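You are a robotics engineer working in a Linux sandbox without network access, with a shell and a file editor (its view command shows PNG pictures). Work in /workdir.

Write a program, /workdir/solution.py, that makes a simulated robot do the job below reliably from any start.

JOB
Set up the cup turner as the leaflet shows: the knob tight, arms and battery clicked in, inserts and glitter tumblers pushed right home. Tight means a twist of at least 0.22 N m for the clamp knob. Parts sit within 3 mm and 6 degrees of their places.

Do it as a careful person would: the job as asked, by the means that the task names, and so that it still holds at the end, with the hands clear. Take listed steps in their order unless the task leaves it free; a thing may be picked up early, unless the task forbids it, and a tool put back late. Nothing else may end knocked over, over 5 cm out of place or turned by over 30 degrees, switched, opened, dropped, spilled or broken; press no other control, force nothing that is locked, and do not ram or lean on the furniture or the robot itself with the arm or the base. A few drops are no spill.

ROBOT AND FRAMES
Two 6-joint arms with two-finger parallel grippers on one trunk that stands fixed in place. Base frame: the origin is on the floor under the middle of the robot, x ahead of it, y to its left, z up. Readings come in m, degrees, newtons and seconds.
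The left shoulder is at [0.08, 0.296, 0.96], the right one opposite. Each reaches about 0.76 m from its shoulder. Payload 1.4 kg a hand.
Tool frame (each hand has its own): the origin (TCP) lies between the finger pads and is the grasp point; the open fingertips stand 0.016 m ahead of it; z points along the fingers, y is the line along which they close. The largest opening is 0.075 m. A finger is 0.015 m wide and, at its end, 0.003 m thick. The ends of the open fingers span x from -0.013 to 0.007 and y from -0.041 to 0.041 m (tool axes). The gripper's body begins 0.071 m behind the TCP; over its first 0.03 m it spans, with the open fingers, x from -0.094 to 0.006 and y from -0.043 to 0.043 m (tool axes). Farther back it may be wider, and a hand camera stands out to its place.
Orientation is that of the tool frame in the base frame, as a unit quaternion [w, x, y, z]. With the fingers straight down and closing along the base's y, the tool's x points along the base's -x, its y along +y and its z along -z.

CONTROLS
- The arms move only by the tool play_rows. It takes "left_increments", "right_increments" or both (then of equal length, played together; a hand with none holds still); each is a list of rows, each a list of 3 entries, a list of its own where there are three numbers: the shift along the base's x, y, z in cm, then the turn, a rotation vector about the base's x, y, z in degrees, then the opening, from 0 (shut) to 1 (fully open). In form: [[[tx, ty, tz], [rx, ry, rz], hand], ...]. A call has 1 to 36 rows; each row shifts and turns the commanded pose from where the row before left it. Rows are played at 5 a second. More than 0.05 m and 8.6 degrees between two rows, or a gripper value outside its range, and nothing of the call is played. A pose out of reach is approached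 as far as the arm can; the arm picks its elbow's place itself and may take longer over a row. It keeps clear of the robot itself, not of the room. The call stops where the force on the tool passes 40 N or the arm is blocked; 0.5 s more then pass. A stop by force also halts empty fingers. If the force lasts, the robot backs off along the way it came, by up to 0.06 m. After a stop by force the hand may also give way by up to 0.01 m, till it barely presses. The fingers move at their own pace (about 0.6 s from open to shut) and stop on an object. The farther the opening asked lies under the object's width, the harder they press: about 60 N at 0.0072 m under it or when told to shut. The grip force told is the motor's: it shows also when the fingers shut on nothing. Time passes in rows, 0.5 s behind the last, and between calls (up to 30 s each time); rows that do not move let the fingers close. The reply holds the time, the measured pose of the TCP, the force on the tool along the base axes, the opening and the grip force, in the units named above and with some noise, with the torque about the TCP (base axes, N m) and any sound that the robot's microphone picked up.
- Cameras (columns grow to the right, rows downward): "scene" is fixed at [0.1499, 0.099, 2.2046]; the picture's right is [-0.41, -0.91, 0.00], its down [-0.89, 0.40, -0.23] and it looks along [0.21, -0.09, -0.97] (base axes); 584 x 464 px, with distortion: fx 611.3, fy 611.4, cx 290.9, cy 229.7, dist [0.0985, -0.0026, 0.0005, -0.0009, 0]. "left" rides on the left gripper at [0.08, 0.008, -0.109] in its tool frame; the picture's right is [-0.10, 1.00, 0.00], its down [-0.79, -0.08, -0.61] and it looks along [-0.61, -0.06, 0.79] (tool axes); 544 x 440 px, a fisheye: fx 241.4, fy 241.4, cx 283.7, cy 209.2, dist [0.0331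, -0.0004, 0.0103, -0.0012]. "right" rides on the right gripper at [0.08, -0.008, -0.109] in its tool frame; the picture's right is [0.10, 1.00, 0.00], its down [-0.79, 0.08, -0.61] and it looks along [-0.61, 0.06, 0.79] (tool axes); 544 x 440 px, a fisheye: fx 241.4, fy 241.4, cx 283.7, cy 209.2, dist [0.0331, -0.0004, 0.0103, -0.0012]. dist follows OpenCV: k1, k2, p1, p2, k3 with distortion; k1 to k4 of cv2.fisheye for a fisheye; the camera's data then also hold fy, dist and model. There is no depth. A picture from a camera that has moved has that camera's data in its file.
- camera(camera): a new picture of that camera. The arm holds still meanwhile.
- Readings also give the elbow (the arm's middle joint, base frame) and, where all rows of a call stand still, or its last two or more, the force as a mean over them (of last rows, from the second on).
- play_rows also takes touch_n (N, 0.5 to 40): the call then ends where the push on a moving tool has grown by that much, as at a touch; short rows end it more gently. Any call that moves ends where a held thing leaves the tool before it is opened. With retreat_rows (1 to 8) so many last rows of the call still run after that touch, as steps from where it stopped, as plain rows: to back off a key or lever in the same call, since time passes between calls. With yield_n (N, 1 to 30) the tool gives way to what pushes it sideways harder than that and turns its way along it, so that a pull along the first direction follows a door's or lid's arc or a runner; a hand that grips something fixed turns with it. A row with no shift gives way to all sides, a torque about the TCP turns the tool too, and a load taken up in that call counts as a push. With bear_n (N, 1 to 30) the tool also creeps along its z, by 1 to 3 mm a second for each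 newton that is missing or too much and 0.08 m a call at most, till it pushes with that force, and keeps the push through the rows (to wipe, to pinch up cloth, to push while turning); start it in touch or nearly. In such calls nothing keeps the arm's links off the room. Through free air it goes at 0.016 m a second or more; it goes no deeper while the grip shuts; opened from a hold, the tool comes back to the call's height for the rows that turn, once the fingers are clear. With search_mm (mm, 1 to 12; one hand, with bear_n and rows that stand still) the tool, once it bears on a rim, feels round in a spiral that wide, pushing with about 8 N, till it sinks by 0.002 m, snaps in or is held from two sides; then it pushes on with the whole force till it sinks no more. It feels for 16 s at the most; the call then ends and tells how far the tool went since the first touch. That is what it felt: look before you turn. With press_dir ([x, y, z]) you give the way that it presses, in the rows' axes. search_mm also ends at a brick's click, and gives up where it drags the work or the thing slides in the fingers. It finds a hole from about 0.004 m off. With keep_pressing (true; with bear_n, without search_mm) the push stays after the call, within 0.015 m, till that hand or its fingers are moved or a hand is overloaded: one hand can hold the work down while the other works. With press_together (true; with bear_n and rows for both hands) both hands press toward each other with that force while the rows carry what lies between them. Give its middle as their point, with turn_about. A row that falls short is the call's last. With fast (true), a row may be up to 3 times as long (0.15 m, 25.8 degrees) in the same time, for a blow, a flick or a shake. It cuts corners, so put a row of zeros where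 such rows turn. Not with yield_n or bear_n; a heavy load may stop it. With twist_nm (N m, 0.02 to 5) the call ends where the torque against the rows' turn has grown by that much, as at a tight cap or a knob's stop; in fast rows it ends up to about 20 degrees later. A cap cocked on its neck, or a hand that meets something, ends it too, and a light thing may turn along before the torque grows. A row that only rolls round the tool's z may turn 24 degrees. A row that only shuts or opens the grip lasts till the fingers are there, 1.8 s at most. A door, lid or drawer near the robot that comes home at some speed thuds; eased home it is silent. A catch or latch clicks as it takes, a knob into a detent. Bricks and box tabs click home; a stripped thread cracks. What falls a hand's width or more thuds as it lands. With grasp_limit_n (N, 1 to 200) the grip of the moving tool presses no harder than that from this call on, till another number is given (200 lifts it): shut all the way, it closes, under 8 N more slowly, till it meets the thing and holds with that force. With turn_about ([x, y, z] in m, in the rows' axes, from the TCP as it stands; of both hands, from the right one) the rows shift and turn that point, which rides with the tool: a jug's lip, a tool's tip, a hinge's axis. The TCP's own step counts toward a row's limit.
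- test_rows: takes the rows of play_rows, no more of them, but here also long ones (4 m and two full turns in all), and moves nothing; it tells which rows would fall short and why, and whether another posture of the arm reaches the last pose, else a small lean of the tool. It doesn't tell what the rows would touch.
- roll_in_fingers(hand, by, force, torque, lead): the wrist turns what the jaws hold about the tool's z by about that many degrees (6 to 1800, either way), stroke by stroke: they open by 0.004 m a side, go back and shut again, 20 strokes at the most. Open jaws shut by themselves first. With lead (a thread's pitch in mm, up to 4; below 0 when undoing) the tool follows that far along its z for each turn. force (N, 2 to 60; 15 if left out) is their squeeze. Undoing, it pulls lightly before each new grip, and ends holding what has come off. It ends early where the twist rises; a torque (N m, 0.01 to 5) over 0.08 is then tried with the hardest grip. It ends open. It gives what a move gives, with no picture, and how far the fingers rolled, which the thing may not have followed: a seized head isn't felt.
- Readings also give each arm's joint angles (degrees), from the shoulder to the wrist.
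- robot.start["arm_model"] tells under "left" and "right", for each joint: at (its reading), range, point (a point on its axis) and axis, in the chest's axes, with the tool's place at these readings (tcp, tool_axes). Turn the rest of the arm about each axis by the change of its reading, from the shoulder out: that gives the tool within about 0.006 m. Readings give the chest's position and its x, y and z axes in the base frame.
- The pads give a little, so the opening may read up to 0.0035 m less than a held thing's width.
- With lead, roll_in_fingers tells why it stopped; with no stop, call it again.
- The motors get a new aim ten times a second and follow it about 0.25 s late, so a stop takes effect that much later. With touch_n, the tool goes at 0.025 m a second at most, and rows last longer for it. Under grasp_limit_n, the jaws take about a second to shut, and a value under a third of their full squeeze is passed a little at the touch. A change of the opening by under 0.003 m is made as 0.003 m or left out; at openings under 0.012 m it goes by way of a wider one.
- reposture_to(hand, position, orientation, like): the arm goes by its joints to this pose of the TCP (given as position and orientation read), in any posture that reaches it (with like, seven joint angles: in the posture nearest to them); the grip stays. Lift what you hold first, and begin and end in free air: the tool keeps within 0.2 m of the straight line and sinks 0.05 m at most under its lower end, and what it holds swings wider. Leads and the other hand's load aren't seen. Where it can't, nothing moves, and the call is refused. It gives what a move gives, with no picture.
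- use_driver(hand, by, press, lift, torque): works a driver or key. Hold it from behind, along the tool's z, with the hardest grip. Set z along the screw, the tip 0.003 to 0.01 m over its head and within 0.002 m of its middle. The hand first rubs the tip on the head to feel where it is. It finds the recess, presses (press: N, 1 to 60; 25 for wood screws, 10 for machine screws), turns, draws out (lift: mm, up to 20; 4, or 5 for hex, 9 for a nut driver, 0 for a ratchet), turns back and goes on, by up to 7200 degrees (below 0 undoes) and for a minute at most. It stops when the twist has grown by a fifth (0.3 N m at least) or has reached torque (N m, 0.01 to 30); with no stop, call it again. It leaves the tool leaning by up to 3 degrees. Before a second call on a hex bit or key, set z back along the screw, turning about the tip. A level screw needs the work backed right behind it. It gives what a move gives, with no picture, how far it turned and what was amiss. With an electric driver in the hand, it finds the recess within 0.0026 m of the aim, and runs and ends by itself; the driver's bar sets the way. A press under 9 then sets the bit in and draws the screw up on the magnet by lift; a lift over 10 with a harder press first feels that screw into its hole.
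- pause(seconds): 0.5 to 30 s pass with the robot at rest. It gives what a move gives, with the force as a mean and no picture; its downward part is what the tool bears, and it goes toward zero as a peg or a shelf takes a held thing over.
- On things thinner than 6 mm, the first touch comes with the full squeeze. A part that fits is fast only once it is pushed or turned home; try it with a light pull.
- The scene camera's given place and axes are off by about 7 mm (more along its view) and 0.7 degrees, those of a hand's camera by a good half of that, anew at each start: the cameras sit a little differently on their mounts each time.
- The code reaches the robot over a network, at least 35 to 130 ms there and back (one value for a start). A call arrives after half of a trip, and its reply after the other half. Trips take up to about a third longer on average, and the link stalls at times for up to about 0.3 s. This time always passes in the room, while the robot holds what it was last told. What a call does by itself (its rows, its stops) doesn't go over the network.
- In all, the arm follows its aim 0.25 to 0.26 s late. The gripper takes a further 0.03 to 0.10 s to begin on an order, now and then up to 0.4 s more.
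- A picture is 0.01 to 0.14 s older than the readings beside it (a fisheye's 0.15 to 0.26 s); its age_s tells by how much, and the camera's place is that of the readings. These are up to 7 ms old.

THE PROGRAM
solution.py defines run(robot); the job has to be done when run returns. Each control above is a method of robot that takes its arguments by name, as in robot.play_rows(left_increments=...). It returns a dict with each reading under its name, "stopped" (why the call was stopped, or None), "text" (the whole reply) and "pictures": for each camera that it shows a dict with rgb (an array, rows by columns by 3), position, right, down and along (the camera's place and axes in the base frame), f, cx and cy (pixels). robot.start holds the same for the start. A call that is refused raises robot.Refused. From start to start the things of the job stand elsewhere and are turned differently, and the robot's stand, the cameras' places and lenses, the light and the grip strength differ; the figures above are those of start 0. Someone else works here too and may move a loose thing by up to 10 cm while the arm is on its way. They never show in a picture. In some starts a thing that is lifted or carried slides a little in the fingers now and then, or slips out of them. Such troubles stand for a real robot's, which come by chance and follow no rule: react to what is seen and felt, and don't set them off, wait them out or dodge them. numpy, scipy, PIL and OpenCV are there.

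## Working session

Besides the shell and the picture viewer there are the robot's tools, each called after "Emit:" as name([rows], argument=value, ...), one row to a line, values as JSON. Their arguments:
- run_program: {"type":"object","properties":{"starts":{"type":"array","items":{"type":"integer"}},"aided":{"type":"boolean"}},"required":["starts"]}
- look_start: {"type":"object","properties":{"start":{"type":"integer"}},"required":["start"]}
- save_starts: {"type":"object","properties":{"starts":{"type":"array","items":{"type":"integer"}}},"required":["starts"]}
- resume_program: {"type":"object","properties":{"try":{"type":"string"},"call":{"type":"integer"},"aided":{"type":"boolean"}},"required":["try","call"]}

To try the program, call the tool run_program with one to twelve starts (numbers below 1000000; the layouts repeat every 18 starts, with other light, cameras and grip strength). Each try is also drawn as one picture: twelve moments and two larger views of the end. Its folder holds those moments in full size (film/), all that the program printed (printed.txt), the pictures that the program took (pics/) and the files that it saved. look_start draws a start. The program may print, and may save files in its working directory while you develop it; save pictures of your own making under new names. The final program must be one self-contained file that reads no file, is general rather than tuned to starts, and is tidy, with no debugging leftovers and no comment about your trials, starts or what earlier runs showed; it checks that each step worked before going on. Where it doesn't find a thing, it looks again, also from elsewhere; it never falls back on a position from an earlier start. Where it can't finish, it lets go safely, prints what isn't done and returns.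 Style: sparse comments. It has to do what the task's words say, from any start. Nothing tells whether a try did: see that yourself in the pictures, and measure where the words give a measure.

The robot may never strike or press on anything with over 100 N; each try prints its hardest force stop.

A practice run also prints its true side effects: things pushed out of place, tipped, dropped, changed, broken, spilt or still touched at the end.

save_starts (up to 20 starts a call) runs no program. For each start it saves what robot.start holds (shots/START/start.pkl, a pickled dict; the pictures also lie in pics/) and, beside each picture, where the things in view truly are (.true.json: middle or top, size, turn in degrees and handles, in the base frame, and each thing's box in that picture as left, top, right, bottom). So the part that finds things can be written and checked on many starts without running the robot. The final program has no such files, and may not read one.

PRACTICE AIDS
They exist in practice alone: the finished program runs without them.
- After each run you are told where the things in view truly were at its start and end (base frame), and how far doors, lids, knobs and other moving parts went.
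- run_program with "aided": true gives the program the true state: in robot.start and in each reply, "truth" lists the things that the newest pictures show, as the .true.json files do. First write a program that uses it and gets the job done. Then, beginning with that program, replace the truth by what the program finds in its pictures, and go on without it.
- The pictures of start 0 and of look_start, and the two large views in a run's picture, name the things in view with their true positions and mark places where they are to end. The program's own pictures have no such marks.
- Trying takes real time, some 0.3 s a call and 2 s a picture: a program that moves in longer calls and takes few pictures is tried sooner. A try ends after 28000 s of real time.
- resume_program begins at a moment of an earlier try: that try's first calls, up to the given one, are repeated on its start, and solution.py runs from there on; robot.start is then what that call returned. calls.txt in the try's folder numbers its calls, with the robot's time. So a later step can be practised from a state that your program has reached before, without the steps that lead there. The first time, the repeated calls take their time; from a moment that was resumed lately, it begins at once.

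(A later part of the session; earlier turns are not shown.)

Emit:
run_program(starts=[252,253,254,256,257,259,262,264,265,267,268,269], aided=true)

```text
start 252: the program ran to its end; ended at 1581 s after 1033 calls; force stops 1, the hardest at 41 N; side effects: none; picture: runs/039_start252/film.png
truly, at the start (base frame, m): turner base middle [0.526, 0.105, 0.807], turned -88.0 degrees; turner motor middle [0.586, 0.292, 0.779], turned -88.0 degrees; drip pan middle [0.43, 0.482, 0.756], turned -107.0 degrees; cup insert middle [0.417, 0.38, 0.778], turned -88.0 degrees; glitter tumbler middle [0.544, -0.172, 0.783], turned -88.0 degrees; turner motor middle [0.581, -0.062, 0.779], turned 2.0 degrees; drip pan middle [0.641, -0.32, 0.754], turned -104.0 degrees; cup insert middle [0.433, -0.176, 0.778], turned -88.0 degrees; glitter tumbler middle [0.528, 0.383, 0.783], turned -88.0 degrees; clamp bar middle [0.347, 0.13, 0.753], turned -100.0 degrees; turner arm middle [0.433, 0.275, 0.76], turned -88.0 degrees; turner arm middle [0.443, -0.069, 0.76], turned -88.0 degrees; clamp knob middle [0.314, -0.011, 0.755], turned 86.0 degrees; battery pack middle [0.668, -0.13, 0.763], turned -9.0 degrees; cup rest middle [0.483, 0.382, 0.753], turned -88.0 degrees; work board middle [0.511, 0.105, 0.744], turned -88.0 degrees
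truly, at the end (base frame, m): turner base middle [0.435, 0.098, 0.807], turned -89.0 degrees; turner motor middle [0.487, 0.167, 0.811], turned -89.0 degrees; drip pan middle [0.402, 0.166, 0.773], turned -89.0 degrees; glitter tumbler middle [0.409, 0.165, 0.818], turned -89.0 degrees; turner motor middle [0.489, 0.072, 0.811], turned -89.0 degrees; drip pan middle [0.403, 0.07, 0.773], turned -89.0 degrees; glitter tumbler middle [0.411, 0.07, 0.818], turned -89.0 degrees; clamp bar middle [0.497, 0.119, 0.847], turned -88.0 degrees; turner arm middle [0.418, 0.165, 0.82], turned -89.0 degrees; turner arm middle [0.42, 0.07, 0.82], turned -89.0 degrees; clamp knob middle [0.497, 0.119, 0.862], turned -153.0 degrees; battery pack middle [0.499, 0.008, 0.786], turned -89.0 degrees; cup rest middle [0.483, 0.381, 0.753], turned -88.0 degrees; cup rest middle [0.499, -0.173, 0.753], turned -88.0 degrees
right motor: the right motor didn't go in
left arm: the right hand was held up (stopped in row 3 (left hand): the force on the tool passed its limit at 41 N (the readings are from after the stop); the commanded pose is now the measured one)
Not done: left tumbler

start 253: the program ran to its end; ended at 1466 s after 974 calls; force stops 0; side effects: none; picture: runs/039_start253/film.png
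truly, at the start (base frame, m): turner base middle [0.382, 0.047, 0.807], turned -90.0 degrees; turner motor middle [0.446, 0.233, 0.779], turned -90.0 degrees; drip pan middle [0.319, 0.454, 0.756], turned 38.0 degrees; cup insert middle [0.278, 0.324, 0.778], turned -90.0 degrees; glitter tumbler middle [0.394, -0.231, 0.783], turned -90.0 degrees; turner motor middle [0.433, -0.121, 0.779], turned 0.0 degrees; drip pan middle [0.377, -0.326, 0.756], turned -104.0 degrees; cup insert middle [0.283, -0.232, 0.778], turned -90.0 degrees; glitter tumbler middle [0.389, 0.325, 0.783], turned -90.0 degrees; clamp bar middle [0.221, 0.107, 0.753], turned 88.0 degrees; turner arm middle [0.293, 0.218, 0.76], turned -90.0 degrees; turner arm middle [0.296, -0.125, 0.76], turned -90.0 degrees; clamp knob middle [0.2, -0.107, 0.758], turned 155.0 degrees; battery pack middle [0.502, -0.329, 0.763], turned 9.0 degrees; cup rest middle [0.349, -0.231, 0.753], turned -90.0 degrees; cup rest middle [0.344, 0.325, 0.753], turned -90.0 degrees
truly, at the end (base frame, m): turner base middle [0.389, 0.051, 0.807], turned -92.0 degrees; turner motor middle [0.444, 0.117, 0.811], turned -92.0 degrees; drip pan middle [0.357, 0.12, 0.775], turned 88.0 degrees; glitter tumbler middle [0.367, 0.12, 0.818], turned -92.0 degrees; turner motor middle [0.441, 0.021, 0.811], turned -92.0 degrees; drip pan middle [0.355, 0.024, 0.773], turned -92.0 degrees; glitter tumbler middle [0.363, 0.024, 0.818], turned -92.0 degrees; clamp bar middle [0.451, 0.069, 0.847], turned -92.0 degrees; turner arm middle [0.375, 0.12, 0.82], turned -92.0 degrees; turner arm middle [0.372, 0.024, 0.82], turned -92.0 degrees; clamp knob middle [0.451, 0.069, 0.862], turned -126.0 degrees; battery pack middle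 [0.447, -0.042, 0.787], turned -92.0 degrees; cup rest middle [0.345, 0.325, 0.753], turned -89.0 degrees; cup rest middle [0.349, -0.231, 0.753], turned -90.0 degrees
clamp knob: the clamp knob didn't go in
The cup turner is set up.

start 254: the program ran to its end; ended at 1396 s after 942 calls; force stops 1, the hardest at 40 N; side effects: none; picture: runs/039_start254/film.png
truly, at the start (base frame, m): turner base middle [0.427, 0.028, 0.807], turned -88.0 degrees; turner motor middle [0.497, 0.188, 0.779], turned -88.0 degrees; drip pan middle [0.579, 0.225, 0.756], turned 179.0 degrees; cup insert middle [0.327, 0.276, 0.778], turned -88.0 degrees; glitter tumbler middle [0.454, -0.277, 0.783], turned -88.0 degrees; turner motor middle [0.491, -0.167, 0.779], turned 2.0 degrees; drip pan middle [0.326, -0.43, 0.754], turned -126.0 degrees; cup insert middle [0.343, -0.28, 0.778], turned -88.0 degrees; glitter tumbler middle [0.438, 0.279, 0.783], turned -88.0 degrees; clamp bar middle [0.29, 0.042, 0.753], turned -88.0 degrees; turner arm middle [0.344, 0.17, 0.76], turned -88.0 degrees; turner arm middle [0.353, -0.173, 0.76], turned -88.0 degrees; clamp knob middle [0.258, -0.109, 0.758], turned 179.0 degrees; battery pack middle [0.596, -0.244, 0.763], turned 10.0 degrees; cup rest middle [0.393, 0.278, 0.753], turned -88.0 degrees; cup rest middle [0.409, -0.278, 0.753], turned -88.0 degrees
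truly, at the end (base frame, m): turner base middle [0.416, 0.019, 0.807], turned -81.0 degrees; turner motor middle [0.458, 0.094, 0.811], turned -81.0 degrees; drip pan middle [0.374, 0.082, 0.773], turned -81.0 degrees; glitter tumbler middle [0.381, 0.083, 0.818], turned -81.0 degrees; turner motor middle [0.473, 0.0, 0.811], turned -81.0 degrees; drip pan middle [0.389, -0.013, 0.773], turned -81.0 degrees; glitter tumbler middle [0.396, -0.012, 0.818], turned -81.0 degrees; clamp bar middle [0.474, 0.048, 0.847], turned -82.0 degrees; turner arm middle [0.39, 0.084, 0.82], turned -81.0 degrees; turner arm middle [0.404, -0.01, 0.82], turned -81.0 degrees; clamp knob middle [0.474, 0.049, 0.862], turned 52.0 degrees; battery pack middle [0.491, -0.062, 0.786], turned -82.0 degrees; cup rest middle [0.409, -0.278, 0.753], turned -88.0 degrees; cup rest middle [0.394, 0.278, 0.753], turned -88.0 degrees
left drip pan: the left hand was held up (stopped in row 9 (left hand): the force on the tool passed its limit at 40 N (the readings are from after the stop); the commanded pose is now the measured one)
left arm: the base has been moved
The cup turner is set up.

start 256: the program ran to its end; ended at 1532 s after 1024 calls; force stops 0; side effects: none; picture: runs/039_start256/film.png
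truly, at the start (base frame, m): turner base middle [0.459, 0.116, 0.807], turned -90.0 degrees; turner motor middle [0.525, 0.301, 0.779], turned -90.0 degrees; drip pan middle [0.483, 0.499, 0.756], turned -128.0 degrees; cup insert middle [0.358, 0.394, 0.778], turned -90.0 degrees; glitter tumbler middle [0.47, -0.162, 0.783], turned -90.0 degrees; turner motor middle [0.51, -0.053, 0.779], turned 0.0 degrees; drip pan middle [0.34, -0.289, 0.756], turned 134.0 degrees; cup insert middle [0.359, -0.162, 0.778], turned -90.0 degrees; glitter tumbler middle [0.469, 0.394, 0.783], turned -90.0 degrees; clamp bar middle [0.285, 0.286, 0.753], turned -94.0 degrees; turner arm middle [0.371, 0.288, 0.76], turned -90.0 degrees; turner arm middle [0.372, -0.056, 0.76], turned -90.0 degrees; clamp knob middle [0.278, 0.09, 0.758], turned -117.0 degrees; battery pack middle [0.607, -0.205, 0.763], turned 6.0 degrees; cup rest middle [0.424, 0.394, 0.753], turned -90.0 degrees; cup rest middle [0.425, -0.162, 0.753], turned -90.0 degrees
truly, at the end (base frame, m): turner base middle [0.465, 0.117, 0.807], turned -90.0 degrees; turner motor middle [0.519, 0.185, 0.811], turned -90.0 degrees; drip pan middle [0.433, 0.185, 0.773], turned -90.0 degrees; glitter tumbler middle [0.441, 0.185, 0.818], turned -90.0 degrees; turner motor middle [0.518, 0.089, 0.811], turned -90.0 degrees; drip pan middle [0.433, 0.089, 0.773], turned 90.0 degrees; glitter tumbler middle [0.438, 0.089, 0.816], turned -90.0 degrees; clamp bar middle [0.527, 0.137, 0.847], turned 90.0 degrees; turner arm middle [0.45, 0.185, 0.82], turned -90.0 degrees; turner arm middle [0.448, 0.089, 0.818], turned -90.0 degrees; clamp knob middle [0.527, 0.137, 0.862], turned -57.0 degrees; battery pack middle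 [0.527, 0.025, 0.786], turned -91.0 degrees; cup rest middle [0.425, 0.394, 0.753], turned -90.0 degrees; cup rest middle [0.427, -0.16, 0.753], turned -90.0 degrees
left tumbler: no free way for the right hand
battery: the battery didn't go in
battery: the battery didn't go in
Not done: right arm

start 257: the program ran to its end; ended at 2216 s after 1118 calls; force stops 1, the hardest at 40 N; side effects: none; picture: runs/039_start257/film.png
truly, at the start (base frame, m): turner base middle [0.424, 0.026, 0.807], turned -90.0 degrees; turner motor middle [0.491, 0.211, 0.779], turned -90.0 degrees; drip pan middle [0.458, 0.426, 0.756], turned -21.0 degrees; cup insert middle [0.324, 0.305, 0.778], turned -90.0 degrees; glitter tumbler middle [0.433, -0.252, 0.783], turned -90.0 degrees; turner motor middle [0.473, -0.143, 0.779], turned 0.0 degrees; drip pan middle [0.501, -0.385, 0.756], turned 29.0 degrees; cup insert middle [0.322, -0.251, 0.778], turned -90.0 degrees; glitter tumbler middle [0.435, 0.304, 0.783], turned -90.0 degrees; clamp bar middle [0.279, 0.072, 0.753], turned -90.0 degrees; turner arm middle [0.337, 0.199, 0.76], turned -90.0 degrees; turner arm middle [0.336, -0.145, 0.76], turned -90.0 degrees; clamp knob middle [0.21, -0.077, 0.755], turned 76.0 degrees; battery pack middle [0.27, -0.354, 0.763], turned -2.0 degrees; work board middle [0.409, 0.026, 0.744], turned -90.0 degrees; cup rest middle [0.39, 0.304, 0.753], turned -90.0 degrees
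truly, at the end (base frame, m): turner base middle [0.458, -0.044, 0.807], turned -66.0 degrees; turner motor middle [0.479, 0.04, 0.811], turned -66.0 degrees; drip pan middle [0.402, 0.004, 0.773], turned -66.0 degrees; glitter tumbler middle [0.408, 0.008, 0.818], turned -66.0 degrees; turner motor middle [0.518, -0.048, 0.811], turned -66.0 degrees; drip pan middle [0.441, -0.083, 0.773], turned 114.0 degrees; glitter tumbler middle [0.448, -0.08, 0.818], turned -66.0 degrees; clamp bar middle [0.507, -0.001, 0.847], turned -66.0 degrees; turner arm middle [0.416, 0.011, 0.82], turned -66.0 degrees; turner arm middle [0.456, -0.076, 0.82], turned -66.0 degrees; clamp knob middle [0.507, -0.001, 0.862], turned -158.0 degrees; battery pack middle [0.464, -0.319, 0.763], turned 170.0 degrees; cup rest middle [0.388, -0.253, 0.753], turned -91.0 degrees; cup rest middle [0.391, 0.304, 0.753], turned -90.0 degrees; turner leaflet middle [0.713, -0.08, 0.873], turned -88.0 degrees; work board middle [0.411, 0.026, 0.744], turned -90.0 degrees
right arm: the base has been moved
right arm: the right hand was held up (stopped in row 3 (right hand): the force on the tool passed its limit at 40 N (the readings are from after the stop); the commanded pose is now the measured one)
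battery: the battery can't be got hold of
battery: the battery can't be got hold of

start 259: the program ran to its end; ended at 1248 s after 855 calls; force stops 0; side effects: none; picture: runs/039_start259/film.png
truly, at the start (base frame, m): turner base middle [0.478, 0.105, 0.807], turned -88.0 degrees; turner motor middle [0.539, 0.291, 0.779], turned -88.0 degrees; drip pan middle [0.471, 0.494, 0.756], turned 101.0 degrees; cup insert middle [0.369, 0.38, 0.778], turned -88.0 degrees; glitter tumbler middle [0.496, -0.173, 0.783], turned -88.0 degrees; turner motor middle [0.533, -0.063, 0.779], turned 2.0 degrees; drip pan middle [0.645, -0.23, 0.756], turned 152.0 degrees; cup insert middle [0.385, -0.176, 0.778], turned -88.0 degrees; glitter tumbler middle [0.48, 0.383, 0.783], turned -88.0 degrees; clamp bar middle [0.332, 0.145, 0.753], turned -88.0 degrees; turner arm middle [0.386, 0.274, 0.76], turned -88.0 degrees; turner arm middle [0.395, -0.07, 0.76], turned -88.0 degrees; clamp knob middle [0.273, 0.0, 0.75], turned -160.0 degrees; battery pack middle [0.437, -0.314, 0.762], turned -88.0 degrees; work board middle [0.463, 0.104, 0.744], turned -88.0 degrees; cup rest middle [0.451, -0.174, 0.753], turned -88.0 degrees
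truly, at the end (base frame, m): turner base middle [0.481, 0.105, 0.807], turned -89.0 degrees; turner motor middle [0.532, 0.173, 0.811], turned -89.0 degrees; drip pan middle [0.447, 0.172, 0.773], turned 91.0 degrees; glitter tumbler middle [0.455, 0.172, 0.819], turned -89.0 degrees; turner motor middle [0.535, 0.078, 0.811], turned -89.0 degrees; drip pan middle [0.45, 0.076, 0.773], turned 91.0 degrees; glitter tumbler middle [0.457, 0.076, 0.818], turned -89.0 degrees; clamp bar middle [0.542, 0.126, 0.847], turned 92.0 degrees; turner arm middle [0.463, 0.172, 0.82], turned -89.0 degrees; turner arm middle [0.466, 0.076, 0.82], turned -89.0 degrees; clamp knob middle [0.542, 0.126, 0.862], turned -140.0 degrees; battery pack middle [0.545, 0.014, 0.786], turned -89.0 degrees; cup rest middle [0.436, 0.382, 0.753], turned -89.0 degrees; cup rest middle [0.451, -0.174, 0.753], turned -88.0 degrees
The cup turner is set up.

start 262: the program ran to its end; ended at 1631 s after 1034 calls; force stops 0; side effects: none; picture: runs/039_start262/film.png
truly, at the start (base frame, m): turner base middle [0.532, -0.024, 0.807], turned -90.0 degrees; turner motor middle [0.598, 0.161, 0.779], turned -90.0 degrees; drip pan middle [0.432, 0.402, 0.755], turned -119.0 degrees; cup insert middle [0.432, 0.254, 0.778], turned -90.0 degrees; glitter tumbler middle [0.54, -0.302, 0.783], turned -90.0 degrees; turner motor middle [0.581, -0.193, 0.779], turned 0.0 degrees; drip pan middle [0.673, -0.377, 0.756], turned -179.0 degrees; cup insert middle [0.429, -0.302, 0.778], turned -90.0 degrees; glitter tumbler middle [0.543, 0.254, 0.783], turned -90.0 degrees; clamp bar middle [0.387, 0.022, 0.753], turned -90.0 degrees; turner arm middle [0.445, 0.148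, 0.76], turned -90.0 degrees; turner arm middle [0.443, -0.196, 0.76], turned -90.0 degrees; clamp knob middle [0.397, -0.144, 0.758], turned 75.0 degrees; battery pack middle [0.328, -0.273, 0.76], turned 180.0 degrees; cup rest middle [0.495, -0.302, 0.753], turned -90.0 degrees; cup rest middle [0.498, 0.254, 0.753], turned -90.0 degrees
truly, at the end (base frame, m): turner base middle [0.424, 0.003, 0.807], turned -90.0 degrees; turner motor middle [0.477, 0.071, 0.811], turned -90.0 degrees; drip pan middle [0.392, 0.072, 0.773], turned -90.0 degrees; glitter tumbler middle [0.4, 0.071, 0.818], turned -90.0 degrees; turner motor middle [0.477, -0.025, 0.811], turned -90.0 degrees; drip pan middle [0.392, -0.024, 0.773], turned 90.0 degrees; glitter tumbler middle [0.4, -0.024, 0.818], turned -90.0 degrees; clamp bar middle [0.486, 0.023, 0.847], turned -90.0 degrees; turner arm middle [0.408, 0.071, 0.82], turned -90.0 degrees; turner arm middle [0.408, -0.024, 0.82], turned -90.0 degrees; clamp knob middle [0.486, 0.023, 0.862], turned 100.0 degrees; battery pack middle [0.486, -0.089, 0.786], turned -90.0 degrees; cup rest middle [0.496, -0.302, 0.753], turned -90.0 degrees; cup rest middle [0.498, 0.254, 0.753], turned -90.0 degrees
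right motor: the right motor didn't go in
left arm: the left hand missed the arm
The cup turner is set up.

start 264: the program ran to its end; ended at 482 s after 226 calls; force stops 0; side effects: none; picture: runs/039_start264/film.png
truly, at the start (base frame, m): turner base middle [0.483, 0.063, 0.807], turned -93.0 degrees; turner motor middle [0.559, 0.244, 0.779], turned -93.0 degrees; drip pan middle [0.535, 0.477, 0.756], turned 173.0 degrees; cup insert middle [0.397, 0.346, 0.778], turned -93.0 degrees; glitter tumbler middle [0.478, -0.215, 0.783], turned -93.0 degrees; turner motor middle [0.524, -0.108, 0.779], turned -3.0 degrees; drip pan middle [0.455, -0.316, 0.756], turned 175.0 degrees; cup insert middle [0.367, -0.209, 0.778], turned -93.0 degrees; glitter tumbler middle [0.508, 0.34, 0.783], turned -93.0 degrees; clamp bar middle [0.34, 0.116, 0.753], turned -93.0 degrees; turner arm middle [0.405, 0.24, 0.76], turned -93.0 degrees; turner arm middle [0.386, -0.104, 0.76], turned -93.0 degrees; clamp knob middle [0.301, 0.01, 0.758], turned -16.0 degrees; battery pack middle [0.587, -0.297, 0.763], turned 12.0 degrees; cup rest middle [0.433, -0.213, 0.753], turned -93.0 degrees; work board middle [0.468, 0.064, 0.744], turned -93.0 degrees
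truly, at the end (base frame, m): turner base middle [0.456, 0.094, 0.807], turned -92.0 degrees; turner motor middle [0.512, 0.16, 0.811], turned -92.0 degrees; drip pan middle [0.535, 0.477, 0.756], turned 173.0 degrees; cup insert middle [0.397, 0.346, 0.778], turned -93.0 degrees; glitter tumbler middle [0.478, -0.215, 0.783], turned -93.0 degrees; turner motor middle [0.508, 0.065, 0.811], turned -92.0 degrees; drip pan middle [0.455, -0.316, 0.756], turned 175.0 degrees; cup insert middle [0.367, -0.209, 0.778], turned -93.0 degrees; glitter tumbler middle [0.508, 0.34, 0.783], turned -93.0 degrees; clamp bar middle [0.348, 0.148, 0.753], turned -92.0 degrees; turner arm middle [0.405, 0.24, 0.76], turned -93.0 degrees; turner arm middle [0.386, -0.104, 0.76], turned -93.0 degrees; clamp knob middle [0.301, 0.01, 0.758], turned -16.0 degrees; battery pack middle [0.587, -0.297, 0.763], turned 12.0 degrees; cup rest middle [0.463, 0.343, 0.753], turned -93.0 degrees; cup rest middle [0.433, -0.213, 0.753], turned -93.0 degrees
clamp bar: there is no way to take the bar
clamp bar: there is no way to take the bar
clamp bar: there is no way to take the bar
clamp bar: there is no way to take the bar
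Stopped: dev stop
Not done: clamp bar, clamp knob, left drip pan, right drip pan, left arm, right arm, left insert, right insert, left tumbler, right tumbler, battery

start 265: the program ran to its end; ended at 1634 s after 1074 calls; force stops 0; side effects: turner cup2 is still touched; picture: runs/039_start265/film.png
truly, at the start (base frame, m): turner base middle [0.442, 0.019, 0.807], turned 177.0 degrees; turner motor middle [0.456, 0.206, 0.779], turned -91.0 degrees; drip pan middle [0.385, 0.411, 0.756], turned -53.0 degrees; cup insert middle [0.291, 0.301, 0.778], turned -91.0 degrees; glitter tumbler middle [0.395, -0.256, 0.783], turned -91.0 degrees; turner motor middle [0.436, -0.148, 0.779], turned -1.0 degrees; drip pan middle [0.503, -0.395, 0.756], turned -102.0 degrees; cup insert middle [0.284, -0.255, 0.778], turned -91.0 degrees; glitter tumbler middle [0.402, 0.3, 0.783], turned -91.0 degrees; clamp bar middle [0.207, 0.113, 0.753], turned -98.0 degrees; turner arm middle [0.303, 0.195, 0.76], turned -91.0 degrees; turner arm middle [0.299, -0.149, 0.76], turned -91.0 degrees; clamp knob middle [0.219, -0.087, 0.758], turned -162.0 degrees; battery pack middle [0.529, -0.297, 0.763], turned 4.0 degrees; work board middle [0.373, 0.022, 0.744], turned -91.0 degrees; cup rest middle [0.35, -0.256, 0.753], turned -91.0 degrees
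truly, at the end (base frame, m): turner base middle [0.418, 0.021, 0.807], turned -92.0 degrees; turner motor middle [0.474, 0.087, 0.811], turned -92.0 degrees; drip pan middle [0.389, 0.089, 0.773], turned -92.0 degrees; glitter tumbler middle [0.396, 0.09, 0.818], turned -92.0 degrees; turner motor middle [0.471, -0.009, 0.811], turned -92.0 degrees; drip pan middle [0.385, -0.006, 0.773], turned -92.0 degrees; cup insert middle [0.373, -0.006, 0.819], turned -92.0 degrees; glitter tumbler middle [0.169, 0.223, 0.769], turned 0.0 degrees; clamp bar middle [0.481, 0.039, 0.847], turned -92.0 degrees; turner arm middle [0.405, 0.089, 0.82], turned -92.0 degrees; turner arm middle [0.402, -0.007, 0.82], turned -92.0 degrees; clamp knob middle [0.481, 0.038, 0.862], turned -3.0 degrees; battery pack middle [0.477, -0.073, 0.786], turned -92.0 degrees; cup rest middle [0.35, -0.256, 0.753], turned -91.0 degrees; cup rest middle [0.357, 0.3, 0.753], turned -91.0 degrees
clamp knob: the clamp knob didn't go in
right tumbler: the blue fell from the left hand
right tumbler: the blue is nowhere to be seen
right tumbler: there is no way to take the blue
right tumbler: there is no way to take the blue
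Not done: right tumbler

start 267: the program ran to its end; ended at 1529 s after 1022 calls; force stops 1, the hardest at 40 N; side effects: none; picture: runs/039_start267/film.png
truly, at the start (base frame, m): turner base middle [0.433, 0.044, 0.807], turned -89.0 degrees; turner motor middle [0.494, 0.231, 0.779], turned -89.0 degrees; drip pan middle [0.434, 0.434, 0.756], turned -51.0 degrees; cup insert middle [0.325, 0.32, 0.778], turned -89.0 degrees; glitter tumbler middle [0.45, -0.233, 0.783], turned -89.0 degrees; turner motor middle [0.487, -0.123, 0.779], turned 1.0 degrees; drip pan middle [0.39, -0.374, 0.756], turned 3.0 degrees; cup insert middle [0.339, -0.236, 0.778], turned -89.0 degrees; glitter tumbler middle [0.436, 0.322, 0.783], turned -89.0 degrees; clamp bar middle [0.287, 0.086, 0.753], turned -89.0 degrees; turner arm middle [0.341, 0.214, 0.76], turned -89.0 degrees; turner arm middle [0.35, -0.13, 0.76], turned -89.0 degrees; clamp knob middle [0.311, -0.071, 0.758], turned 97.0 degrees; battery pack middle [0.245, -0.147, 0.761], turned -179.0 degrees; cup rest middle [0.405, -0.234, 0.753], turned -89.0 degrees; work board middle [0.418, 0.044, 0.744], turned -89.0 degrees
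truly, at the end (base frame, m): turner base middle [0.437, 0.044, 0.807], turned -89.0 degrees; turner motor middle [0.489, 0.113, 0.811], turned -89.0 degrees; drip pan middle [0.405, 0.111, 0.773], turned -89.0 degrees; glitter tumbler middle [0.412, 0.112, 0.818], turned -89.0 degrees; turner motor middle [0.491, 0.018, 0.811], turned -89.0 degrees; drip pan middle [0.406, 0.016, 0.773], turned 91.0 degrees; glitter tumbler middle [0.413, 0.016, 0.818], turned -89.0 degrees; clamp bar middle [0.499, 0.065, 0.847], turned -89.0 degrees; turner arm middle [0.421, 0.112, 0.82], turned -89.0 degrees; clamp knob middle [0.499, 0.065, 0.862], turned 106.0 degrees; battery pack middle [0.501, -0.045, 0.787], turned -89.0 degrees; cup rest middle [0.392, 0.322, 0.753], turned -89.0 degrees; cup rest middle [0.405, -0.234, 0.753], turned -89.0 degrees
left motor: the motor fell from the left hand
left insert: the right hand was held up (stopped in row 3 (left hand): the force on the tool passed its limit at 40 N (the readings are from after the stop); the commanded pose is now the measured one)
The cup turner is set up.

start 268: the program ran to its end; ended at 1675 s after 1144 calls; force stops 0; side effects: none; picture: runs/039_start268/film.png
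truly, at the start (base frame, m): turner base middle [0.511, 0.073, 0.807], turned -90.0 degrees; turner motor middle [0.577, 0.258, 0.779], turned -90.0 degrees; drip pan middle [0.416, 0.486, 0.756], turned 123.0 degrees; cup insert middle [0.411, 0.351, 0.778], turned -90.0 degrees; glitter tumbler middle [0.52, -0.205, 0.783], turned -90.0 degrees; turner motor middle [0.56, -0.096, 0.779], turned 0.0 degrees; drip pan middle [0.411, -0.321, 0.756], turned -25.0 degrees; cup insert middle [0.409, -0.205, 0.778], turned -90.0 degrees; glitter tumbler middle [0.522, 0.351, 0.783], turned -90.0 degrees; clamp bar middle [0.366, 0.118, 0.753], turned -90.0 degrees; turner arm middle [0.424, 0.245, 0.76], turned -90.0 degrees; turner arm middle [0.423, -0.099, 0.76], turned -90.0 degrees; clamp knob middle [0.338, -0.053, 0.758], turned -177.0 degrees; battery pack middle [0.637, -0.266, 0.763], turned 17.0 degrees; work board middle [0.496, 0.073, 0.744], turned -90.0 degrees; cup rest middle [0.477, 0.351, 0.753], turned -90.0 degrees
truly, at the end (base frame, m): turner base middle [0.452, 0.096, 0.807], turned -91.0 degrees; turner motor middle [0.505, 0.163, 0.811], turned -91.0 degrees; drip pan middle [0.42, 0.164, 0.773], turned 90.0 degrees; glitter tumbler middle [0.428, 0.164, 0.818], turned -90.0 degrees; turner motor middle [0.505, 0.068, 0.811], turned -91.0 degrees; drip pan middle [0.42, 0.069, 0.773], turned -90.0 degrees; glitter tumbler middle [0.427, 0.069, 0.818], turned -91.0 degrees; clamp bar middle [0.514, 0.115, 0.847], turned -90.0 degrees; turner arm middle [0.437, 0.164, 0.82], turned -91.0 degrees; turner arm middle [0.436, 0.068, 0.82], turned -91.0 degrees; clamp knob middle [0.514, 0.115, 0.862], turned 7.0 degrees; battery pack middle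 [0.513, 0.003, 0.786], turned -91.0 degrees; cup rest middle [0.478, 0.35, 0.753], turned -90.0 degrees; cup rest middle [0.476, -0.205, 0.753], turned -90.0 degrees
right drip pan: the pan fell from the right hand
battery: the battery fell from the right hand
The cup turner is set up.

start 269: the program ran to its end; ended at 1580 s after 1000 calls; force stops 0; side effects: none; picture: runs/039_start269/film.png
truly, at the start (base frame, m): turner base middle [0.524, -0.027, 0.807], turned -89.0 degrees; turner motor middle [0.585, 0.159, 0.779], turned -89.0 degrees; drip pan middle [0.427, 0.378, 0.756], turned 56.0 degrees; cup insert middle [0.416, 0.249, 0.778], turned -89.0 degrees; glitter tumbler middle [0.54, -0.305, 0.783], turned -89.0 degrees; turner motor middle [0.578, -0.195, 0.779], turned 1.0 degrees; drip pan middle [0.401, -0.42, 0.756], turned 161.0 degrees; cup insert middle [0.429, -0.307, 0.778], turned -89.0 degrees; glitter tumbler middle [0.527, 0.251, 0.783], turned -89.0 degrees; clamp bar middle [0.376, 0.041, 0.753], turned 89.0 degrees; turner arm middle [0.432, 0.143, 0.76], turned -89.0 degrees; turner arm middle [0.44, -0.201, 0.76], turned -89.0 degrees; clamp knob middle [0.327, -0.031, 0.75], turned 70.0 degrees; battery pack middle [0.641, -0.212, 0.763], turned 23.0 degrees; cup rest middle [0.482, 0.25, 0.753], turned -89.0 degrees; cup rest middle [0.495, -0.306, 0.753], turned -89.0 degrees
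truly, at the end (base frame, m): turner base middle [0.422, -0.004, 0.807], turned -89.0 degrees; turner motor middle [0.474, 0.065, 0.811], turned -89.0 degrees; drip pan middle [0.389, 0.064, 0.773], turned 91.0 degrees; glitter tumbler middle [0.397, 0.064, 0.818], turned -89.0 degrees; turner motor middle [0.476, -0.031, 0.811], turned -89.0 degrees; drip pan middle [0.391, -0.032, 0.773], turned -89.0 degrees; glitter tumbler middle [0.398, -0.032, 0.818], turned -89.0 degrees; clamp bar middle [0.484, 0.017, 0.847], turned 91.0 degrees; turner arm middle [0.405, 0.064, 0.82], turned -89.0 degrees; turner arm middle [0.407, -0.032, 0.82], turned -89.0 degrees; clamp knob middle [0.484, 0.017, 0.862], turned -12.0 degrees; battery pack middle [0.486, -0.095, 0.786], turned -89.0 degrees; cup rest middle [0.496, -0.306, 0.753], turned -89.0 degrees; cup rest middle [0.482, 0.254, 0.753], turned -88.0 degrees
battery: the battery didn't go in
battery: the battery didn't go in
The cup turner is set up.
```

```bash
cd /workdir; python3 dev/show.py 39_264 0 9999 -1 | cut -c1-210 | tail -22; echo; grep -n "PLAN\|TROUBLE\|NUDGE\|PUT\|GRIP\|relocate b\|HOME\|DRAG" runs/039_start257/log.txt | sed -n '/HOME left arm/,$p' | cut -c1-230 | grep -v "insert\|red\|blue" | head -48
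```

```text
87 HOME left motor
87 TIME left motor 143.8
102 CORNER [ 1 -1 0] 60
 hop False short 1.6
127 SLID right motor travel 4.8 offsets 1.0 0.2 0.7 True
130 SITS right motor 0.51 offsets 0.6 0.4 0.4 True False
130 HOME right motor
130 TIME right motor 202.2
130 NUDGE bar left t0/y40 8.0 [ -0. -38. 0.]
145 NUDGE bar right t0/y119 8.0 [ 0. 38. 0.]
160 NUDGE bar left t0/y59 8.0 [ -0. -38. 0.]
175 NUDGE bar left t14/y-59 8.0 [ 0. 38. 0.]
188 NUDGE bar left t14/y-80 8.0 [ 0. 38. 0.]
201 NUDGE bar right t45/y79 8.0 [ -0. -38. 0.]
206 TROUBLE clamp bar there is no way to take the bar
211 TROUBLE clamp bar there is no way to take the bar
215 TROUBLE clamp bar there is no way to take the bar
219 TROUBLE clamp bar there is no way to take the bar
219 SKIP clamp bar
223 TIME clamp bar 474.0
225 TRUTH end [456.0 94.0 748.0|0.0 0.0 -2.0] base [-0. 0. 59.] y0 t0; motor [54. 68. 63.] y0 t90; pan [ 66. 386. 8.] y-95 t8; insert [-68. 250. 30.] y-1 t90; tumbler [ 33. -308. 35.] y-1 t90; motor [ 53. -27. 
225 END cpu 262 calls 226

729:HOME left arm
731:PLAN arm 5.4 [('right', 't28/y4', '[34.0 0.0 8.7|0.0 150.0 0.0]', 0.008)]
739:PLAN arm 5.4 [('right', 't28/y4', '[34.0 0.0 8.7|0.0 150.0 0.0]', 0.008)]
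753:GRIP arm 23.4 of 24.0 [0.1 0.9 -0.1|0.0 -0.2 -0.1]
764:  relocate base 1 stayed -0.44 found 1.40 [27.9 -71.0 0.4|-1.0 -0.5 20.2]
765:TROUBLE right arm the base has been moved
771:  relocate base 1 stayed 1.30 found 1.28 [-0.1 -0.2 -0.4|0.0 0.1 -0.0]
898:  relocate base 1 stayed 1.24 found 1.37 [0.3 0.3 -0.5|0.1 0.1 0.1]
967:HOME right arm
1284:HOME left tumbler
1390:HOME right tumbler
1392:PLAN battery inf []
1393:NUDGE battery right t12/y-48 55.99999999999999 [30.  0.  2.]
1398:  relocate battery 1 stayed 1.30 found 1.24 [0.1 -0.9 -0.7|-3.3 0.1 -0.7]
1410:  relocate battery 1 stayed 1.34 found 1.30 [0.2 -0.7 -0.8|-3.8 -0.4 -1.3]
1411:PLAN battery inf []
1412:NUDGE battery right t14/y-48 55.99999999999999 [30.  0.  2.]
1416:  relocate battery 1 stayed 1.28 found 1.26 [0.3 -2.0 -1.9|-7.9 0.5 -1.7]
1428:  relocate battery 1 stayed 1.37 found 1.32 [0.5 -0.3 -0.7|-3.7 -0.2 -2.2]
1429:PLAN battery inf []
1430:NUDGE battery right t16/y-46 55.99999999999999 [26. 15.  2.]
1434:  relocate battery 1 stayed 1.48 found 1.38 [0.4 -0.0 -1.0|-3.1 -0.7 -1.5]
1446:  relocate battery 1 stayed 1.48 found 1.39 [0.1 -0.1 -0.7|-2.9 0.1 -0.6]
1447:PLAN battery inf []
1448:NUDGE battery right t16/y-48 55.99999999999999 [26. 15.  2.]
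1452:  relocate battery 1 stayed 1.47 found 1.37 [0.1 -0.3 -0.5|-2.9 -0.3 -0.3]
1464:  relocate battery 1 stayed 1.48 found 1.42 [0.1 -0.4 -0.4|-2.9 -0.2 -0.5]
1465:PLAN battery inf []
1466:NUDGE battery right t16/y-47 55.99999999999999 [26. 15.  2.]
1470:  relocate battery 1 stayed 1.45 found 1.39 [0.1 -0.5 -0.3|-2.7 -0.1 -0.5]
1482:  relocate battery 1 stayed 1.41 found 1.33 [-0.0 -0.6 -0.5|-3.1 0.1 -0.3]
1483:PLAN battery inf []
1484:NUDGE battery right t16/y-48 55.99999999999999 [30.  0.  2.]
1488:  relocate battery 1 stayed 1.46 found 1.34 [0.0 -0.6 -0.4|-2.9 -0.1 -0.1]
1500:  relocate battery 1 stayed 1.44 found 1.36 [-0.1 -0.6 -0.4|-3.0 0.1 0.2]
1501:PLAN battery inf []
1502:NUDGE battery right t16/y-47 55.99999999999999 [30.  0.  2.]
1506:  relocate battery 1 stayed 1.47 found 1.35 [-0.0 -0.6 -0.4|-2.9 0.3 0.0]
1518:  relocate battery 1 stayed -0.20 found 1.37 [-11.1 0.4 13.7|-2.8 -4.9 -0.1]
1519:TROUBLE battery the battery can't be got hold of
1524:  relocate base 1 stayed 0.97 found 1.08 [0.3 0.1 -0.6|-0.1 -0.0 -0.1]
1525:PLAN battery inf []
1526:NUDGE battery right t17/y-43 55.99999999999999 [ 26. -15.   2.]
1530:  relocate battery 1 stayed 1.45 found 1.34 [-0.1 -0.3 -0.9|-2.5 0.2 0.2]
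1542:  relocate battery 1 stayed 1.44 found 1.37 [-0.1 -0.5 -0.2|-2.7 -0.1 0.2]
1543:PLAN battery inf []
1544:NUDGE battery right t16/y-41 55.99999999999999 [-30.   0.   2.]
1548:  relocate battery 1 stayed 1.48 found 1.38 [-0.0 -0.5 -0.3|-2.8 0.1 -0.1]
```

```bash
cd /workdir; for k in 252 253 254 256 257 259 262 264 265 267 268 269; do echo -n "$k $(grep '^END' runs/039_start$k/log.txt) first $(ls -l --time-style=+%H:%M runs/039_start$k/v00*.jpg | head -1 | awk '{print $6}') last $(ls -l --time-style=+%H:%M runs/039_start$k/log.txt | awk '{print $6}') looks $(grep -c '^ look' runs/039_start$k/log.txt) lookcpu $(grep -o 'cpu[0-9.]*$' runs/039_start$k/log.txt | cut -c4- | paste -sd+ | bc) reloc $(grep -c relocate runs/039_start$k/log.txt)"; echo; done; grep -h '^END' runs/033_start*/log.txt | tr '\n' ';'; ls runs | tail -20 | tr '\n' ' '; ls -l --time-style=+%H:%M runs/039_start259 | head -8
```

```text
252 END cpu 365 calls 1033 first 00:20 last 01:11 looks 158 lookcpu  reloc 30
253 END cpu 301 calls 974 first 00:23 last 01:07 looks 137 lookcpu  reloc 18
254 END cpu 303 calls 942 first 00:20 last 01:05 looks 137 lookcpu  reloc 19
256 END cpu 344 calls 1024 first 00:23 last 01:13 looks 146 lookcpu  reloc 21
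257 END cpu 5014 calls 1118 first 00:22 last 02:47 looks 161 lookcpu  reloc 55
259 END cpu 257 calls 855 first 00:23 last 01:01 looks 128 lookcpu  reloc 17
262 END cpu 389 calls 1034 first 00:23 last 01:14 looks 156 lookcpu  reloc 27
264 END cpu 262 calls 226 first 00:22 last 00:34 looks 34 lookcpu  reloc 19
265 END cpu 426 calls 1074 first 00:23 last 01:16 looks 163 lookcpu  reloc 54
267 END cpu 334 calls 1022 first 00:22 last 01:10 looks 145 lookcpu  reloc 21
268 END cpu 419 calls 1144 first 00:22 last 01:18 looks 179 lookcpu  reloc 35
269 END cpu 384 calls 1000 first 00:22 last 01:12 looks 150 lookcpu  reloc 23
END cpu 1312 calls 946;END cpu 348 calls 970;END cpu 412 calls 511;END cpu 447 calls 999;END cpu 320 calls 874;END cpu 403 calls 927;END cpu 484 calls 1257;END cpu 371 calls 919;END cpu 223 calls 178;END cpu 360 calls 985;END cpu 423 calls 872;END cpu 436 calls 1011;033_start247 033_start248 033_start250 033_start251 034_start239 035_start239 036_start239 037_start239 039_start252 039_start253 039_start254 039_start256 039_start257 039_start259 039_start262 039_start264 039_start265 039_start267 039_start268 039_start269 total 13116
-rw-r--r-- 1 agent agent   18400 00:00 calls.txt
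drwxr-xr-x 2 agent agent    4096 01:01 film
-rw-r--r-- 1 agent agent 1488072 00:00 film.png
-rw-r--r-- 1 agent agent  122845 01:01 log.txt
drwxr-xr-x 2 agent agent   12288 01:01 pics
-rw-r--r-- 1 agent agent      26 01:01 printed.txt
-rw-r--r-- 1 agent agent  139604 00:15 solution.pybash: bc: command not found
bash: bc: command not found
bash: bc: command not found
bash: bc: command not found
bash: bc: command not found
bash: bc: command not found
bash: bc: command not found
bash: bc: command not found
bash: bc: command not found
bash: bc: command not found
bash: bc: command not found
bash: bc: command not found
```

```bash
cd /workdir; echo 256; grep -n "SITS\|TROUBLE\|HOME\|SLID\|PRESS\|heard\|TRUTH end" runs/039_start256/log.txt | sed -n '/HOME left arm/,$p' | cut -c1-200 | sed 's/play.*heard/heard/'; grep "TRUTH end" runs/039_start256/log.txt | grep -o "arm [^;]*\|tumbler [^;]*"; echo 252;  grep -n "SITS\|TROUBLE\|HOME\|SLID\|PRESS\|heard" runs/039_start252/log.txt | sed -n '/HOME right insert/,$p' | cut -c1-200| sed 's/play.*heard/heard/'; grep "TRUTH end" runs/039_start252/log.txt | grep -o "arm [^;]*\|tumbler [^;]*"
```

```text
256
693:HOME left arm
754:SLID right arm travel 18.6 offsets 3.6 0.4 0.4 True
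760:SITS right arm 0.58 offsets 6.6 0.6 1.0 True False
761:PRESS right t52/y14 t14/y-90 [66.2 -27.1 121.7|116.7 117.1 -5.6]
823:SITS right arm 0.66 offsets 7.2 1.4 1.5 True False
824:PRESS right t52/y14 t14/y-75 [66.0 -27.2 121.7|99.9 131.4 -2.8]
887:SITS right arm 0.71 offsets 1.6 0.6 0.2 True True
888:HOME right arm
961:SLID left insert travel 53.4 offsets 2.0 0.5 0.2 True
967:SITS left insert 0.44 offsets 1.6 0.5 0.2 True False
968:PRESS right t52/y29 t0/y89 [66.4 68.3 120.0|127.5 -126.9 0.1]
1026:SITS left insert 0.62 offsets -0.4 0.5 0.4 True True
1027:HOME left insert
1100:SLID right insert travel 52.5 offsets -0.5 0.2 0.5 True
1106:SITS right insert 0.45 offsets -0.2 0.3 0.3 True False
1107:HOME right insert
1201:SLID left tumbler travel 98.2 offsets 4.5 1.1 0.6 True
1207:SITS left tumbler 0.52 offsets 4.5 0.3 0.3 True False
1208:PRESS right t52/y14 t14/y-90 [66.2 68.9 121.7|116.5 117.2 -5.7]
1232:TROUBLE left tumbler no free way for the right hand
1244:SITS left tumbler 0.28 offsets 1.2 2.5 1.1 True False
1245:HOME left tumbler
1339:SLID right tumbler travel 98.1 offsets 2.7 2.9 0.3 True
1345:SITS right tumbler 0.50 offsets 2.7 1.2 1.0 True False
1346:PRESS right t52/y12 t14/y-90 [66.2 -27.1 121.7|116.6 117.0 -5.6]
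1400:SITS right tumbler 0.36 offsets -2.6 0.7 1.0 True True
1401:HOME right tumbler
1501:SLID battery travel 10.0 offsets 9.9 7.9 2.6 True
1503:TROUBLE battery the battery didn't go in
1558:SLID battery travel 10.4 offsets 11.0 7.3 2.1 True
1560:TROUBLE battery the battery didn't go in
1610:  #1016 t1520 heard': 'snap'}
1617:SLID battery travel 9.0 offsets -1.2 1.4 1.1 True
1623:SITS battery 0.64 offsets 0.0 0.5 1.7 True True
1624:HOME battery
1627:TRUTH end [465.0 117.0 748.0|0.0 0.0 0.0] base [ 0.  0. 59.] y0 t0; motor [54. 68. 63.] y0 t90; pan [-32.  68.  25.] y0 t0; tumbler [-24.  68.  70.] y0 t90; motor [ 53. -28.  63.] y0 t90; pan [-3
tumbler [-24.  68.  70.] y0 t90
tumbler [-27. -28.  68.] y0 t93
arm [-15.  68.  72.] y0 t90
arm [-17. -28.  70.] y0 t93
252
1199:HOME right insert
1293:SLID left tumbler travel 97.4 offsets 2.0 1.5 1.1 True
1299:SITS left tumbler 0.60 offsets 0.5 0.3 1.0 True False
1300:HOME left tumbler
1398:SLID right tumbler travel 99.2 offsets 5.7 1.5 0.6 True
1404:SITS right tumbler 0.54 offsets 0.4 0.5 0.5 True False
1405:HOME right tumbler
1564:SLID battery travel 8.4 offsets 5.9 4.5 2.8 True
1570:SITS battery 0.77 offsets 4.8 1.9 3.6 True False
1571:PRESS left t19/y-29
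1591:  #1027 t1572 heard': 'snap'}
1598:SITS battery 0.71 offsets -1.7 0.5 1.2 True True
1599:HOME battery
tumbler [-25.  67.  70.] y0 t90
tumbler [-24. -28.  70.] y0 t90
arm [-16.  67.  72.] y0 t90
arm [-15. -28.  72.] y0 t90
```

```bash
cd /workdir; ls; wc -l dev/p*.py dev/lab.py; cat dev/build.sh; cat tmp/ed.py
```

```text
__pycache__
bak
dev
pics
runs
shots
solution.py
start0
tmp
   285 dev/p0_geom.py
   138 dev/p1_models.py
   217 dev/p2_view.py
   352 dev/p3_hand.py
   202 dev/p4a_world.py
   276 dev/p4c_find.py
   157 dev/p4d_survey.py
   212 dev/p5_grasp.py
    63 dev/p6a_seats.py
   142 dev/p6b_push.py
    60 dev/p6c_base.py
    63 dev/p6d_nudge.py
   486 dev/p7_job.py
    86 dev/lab.py
  2739 total
#!/bin/bash
# dev build with logging
cd /workdir; cat dev/p[0-7]*.py dev/lab.py "$@" > solution.py; python3 -m pyflakes solution.py 2>/dev/null | grep -v "imported but\|redefinition" ; python3 -m py_compile solution.py
import sys
def sub(f,a,b,n=1):
    f='/workdir/dev/'+f;s=open(f).read();assert s.count(a)>=1,(f,a);assert n==0 or s.count(a)==n,(f,a,s.count(a));open(f,'w').write(s.replace(a,b))
```

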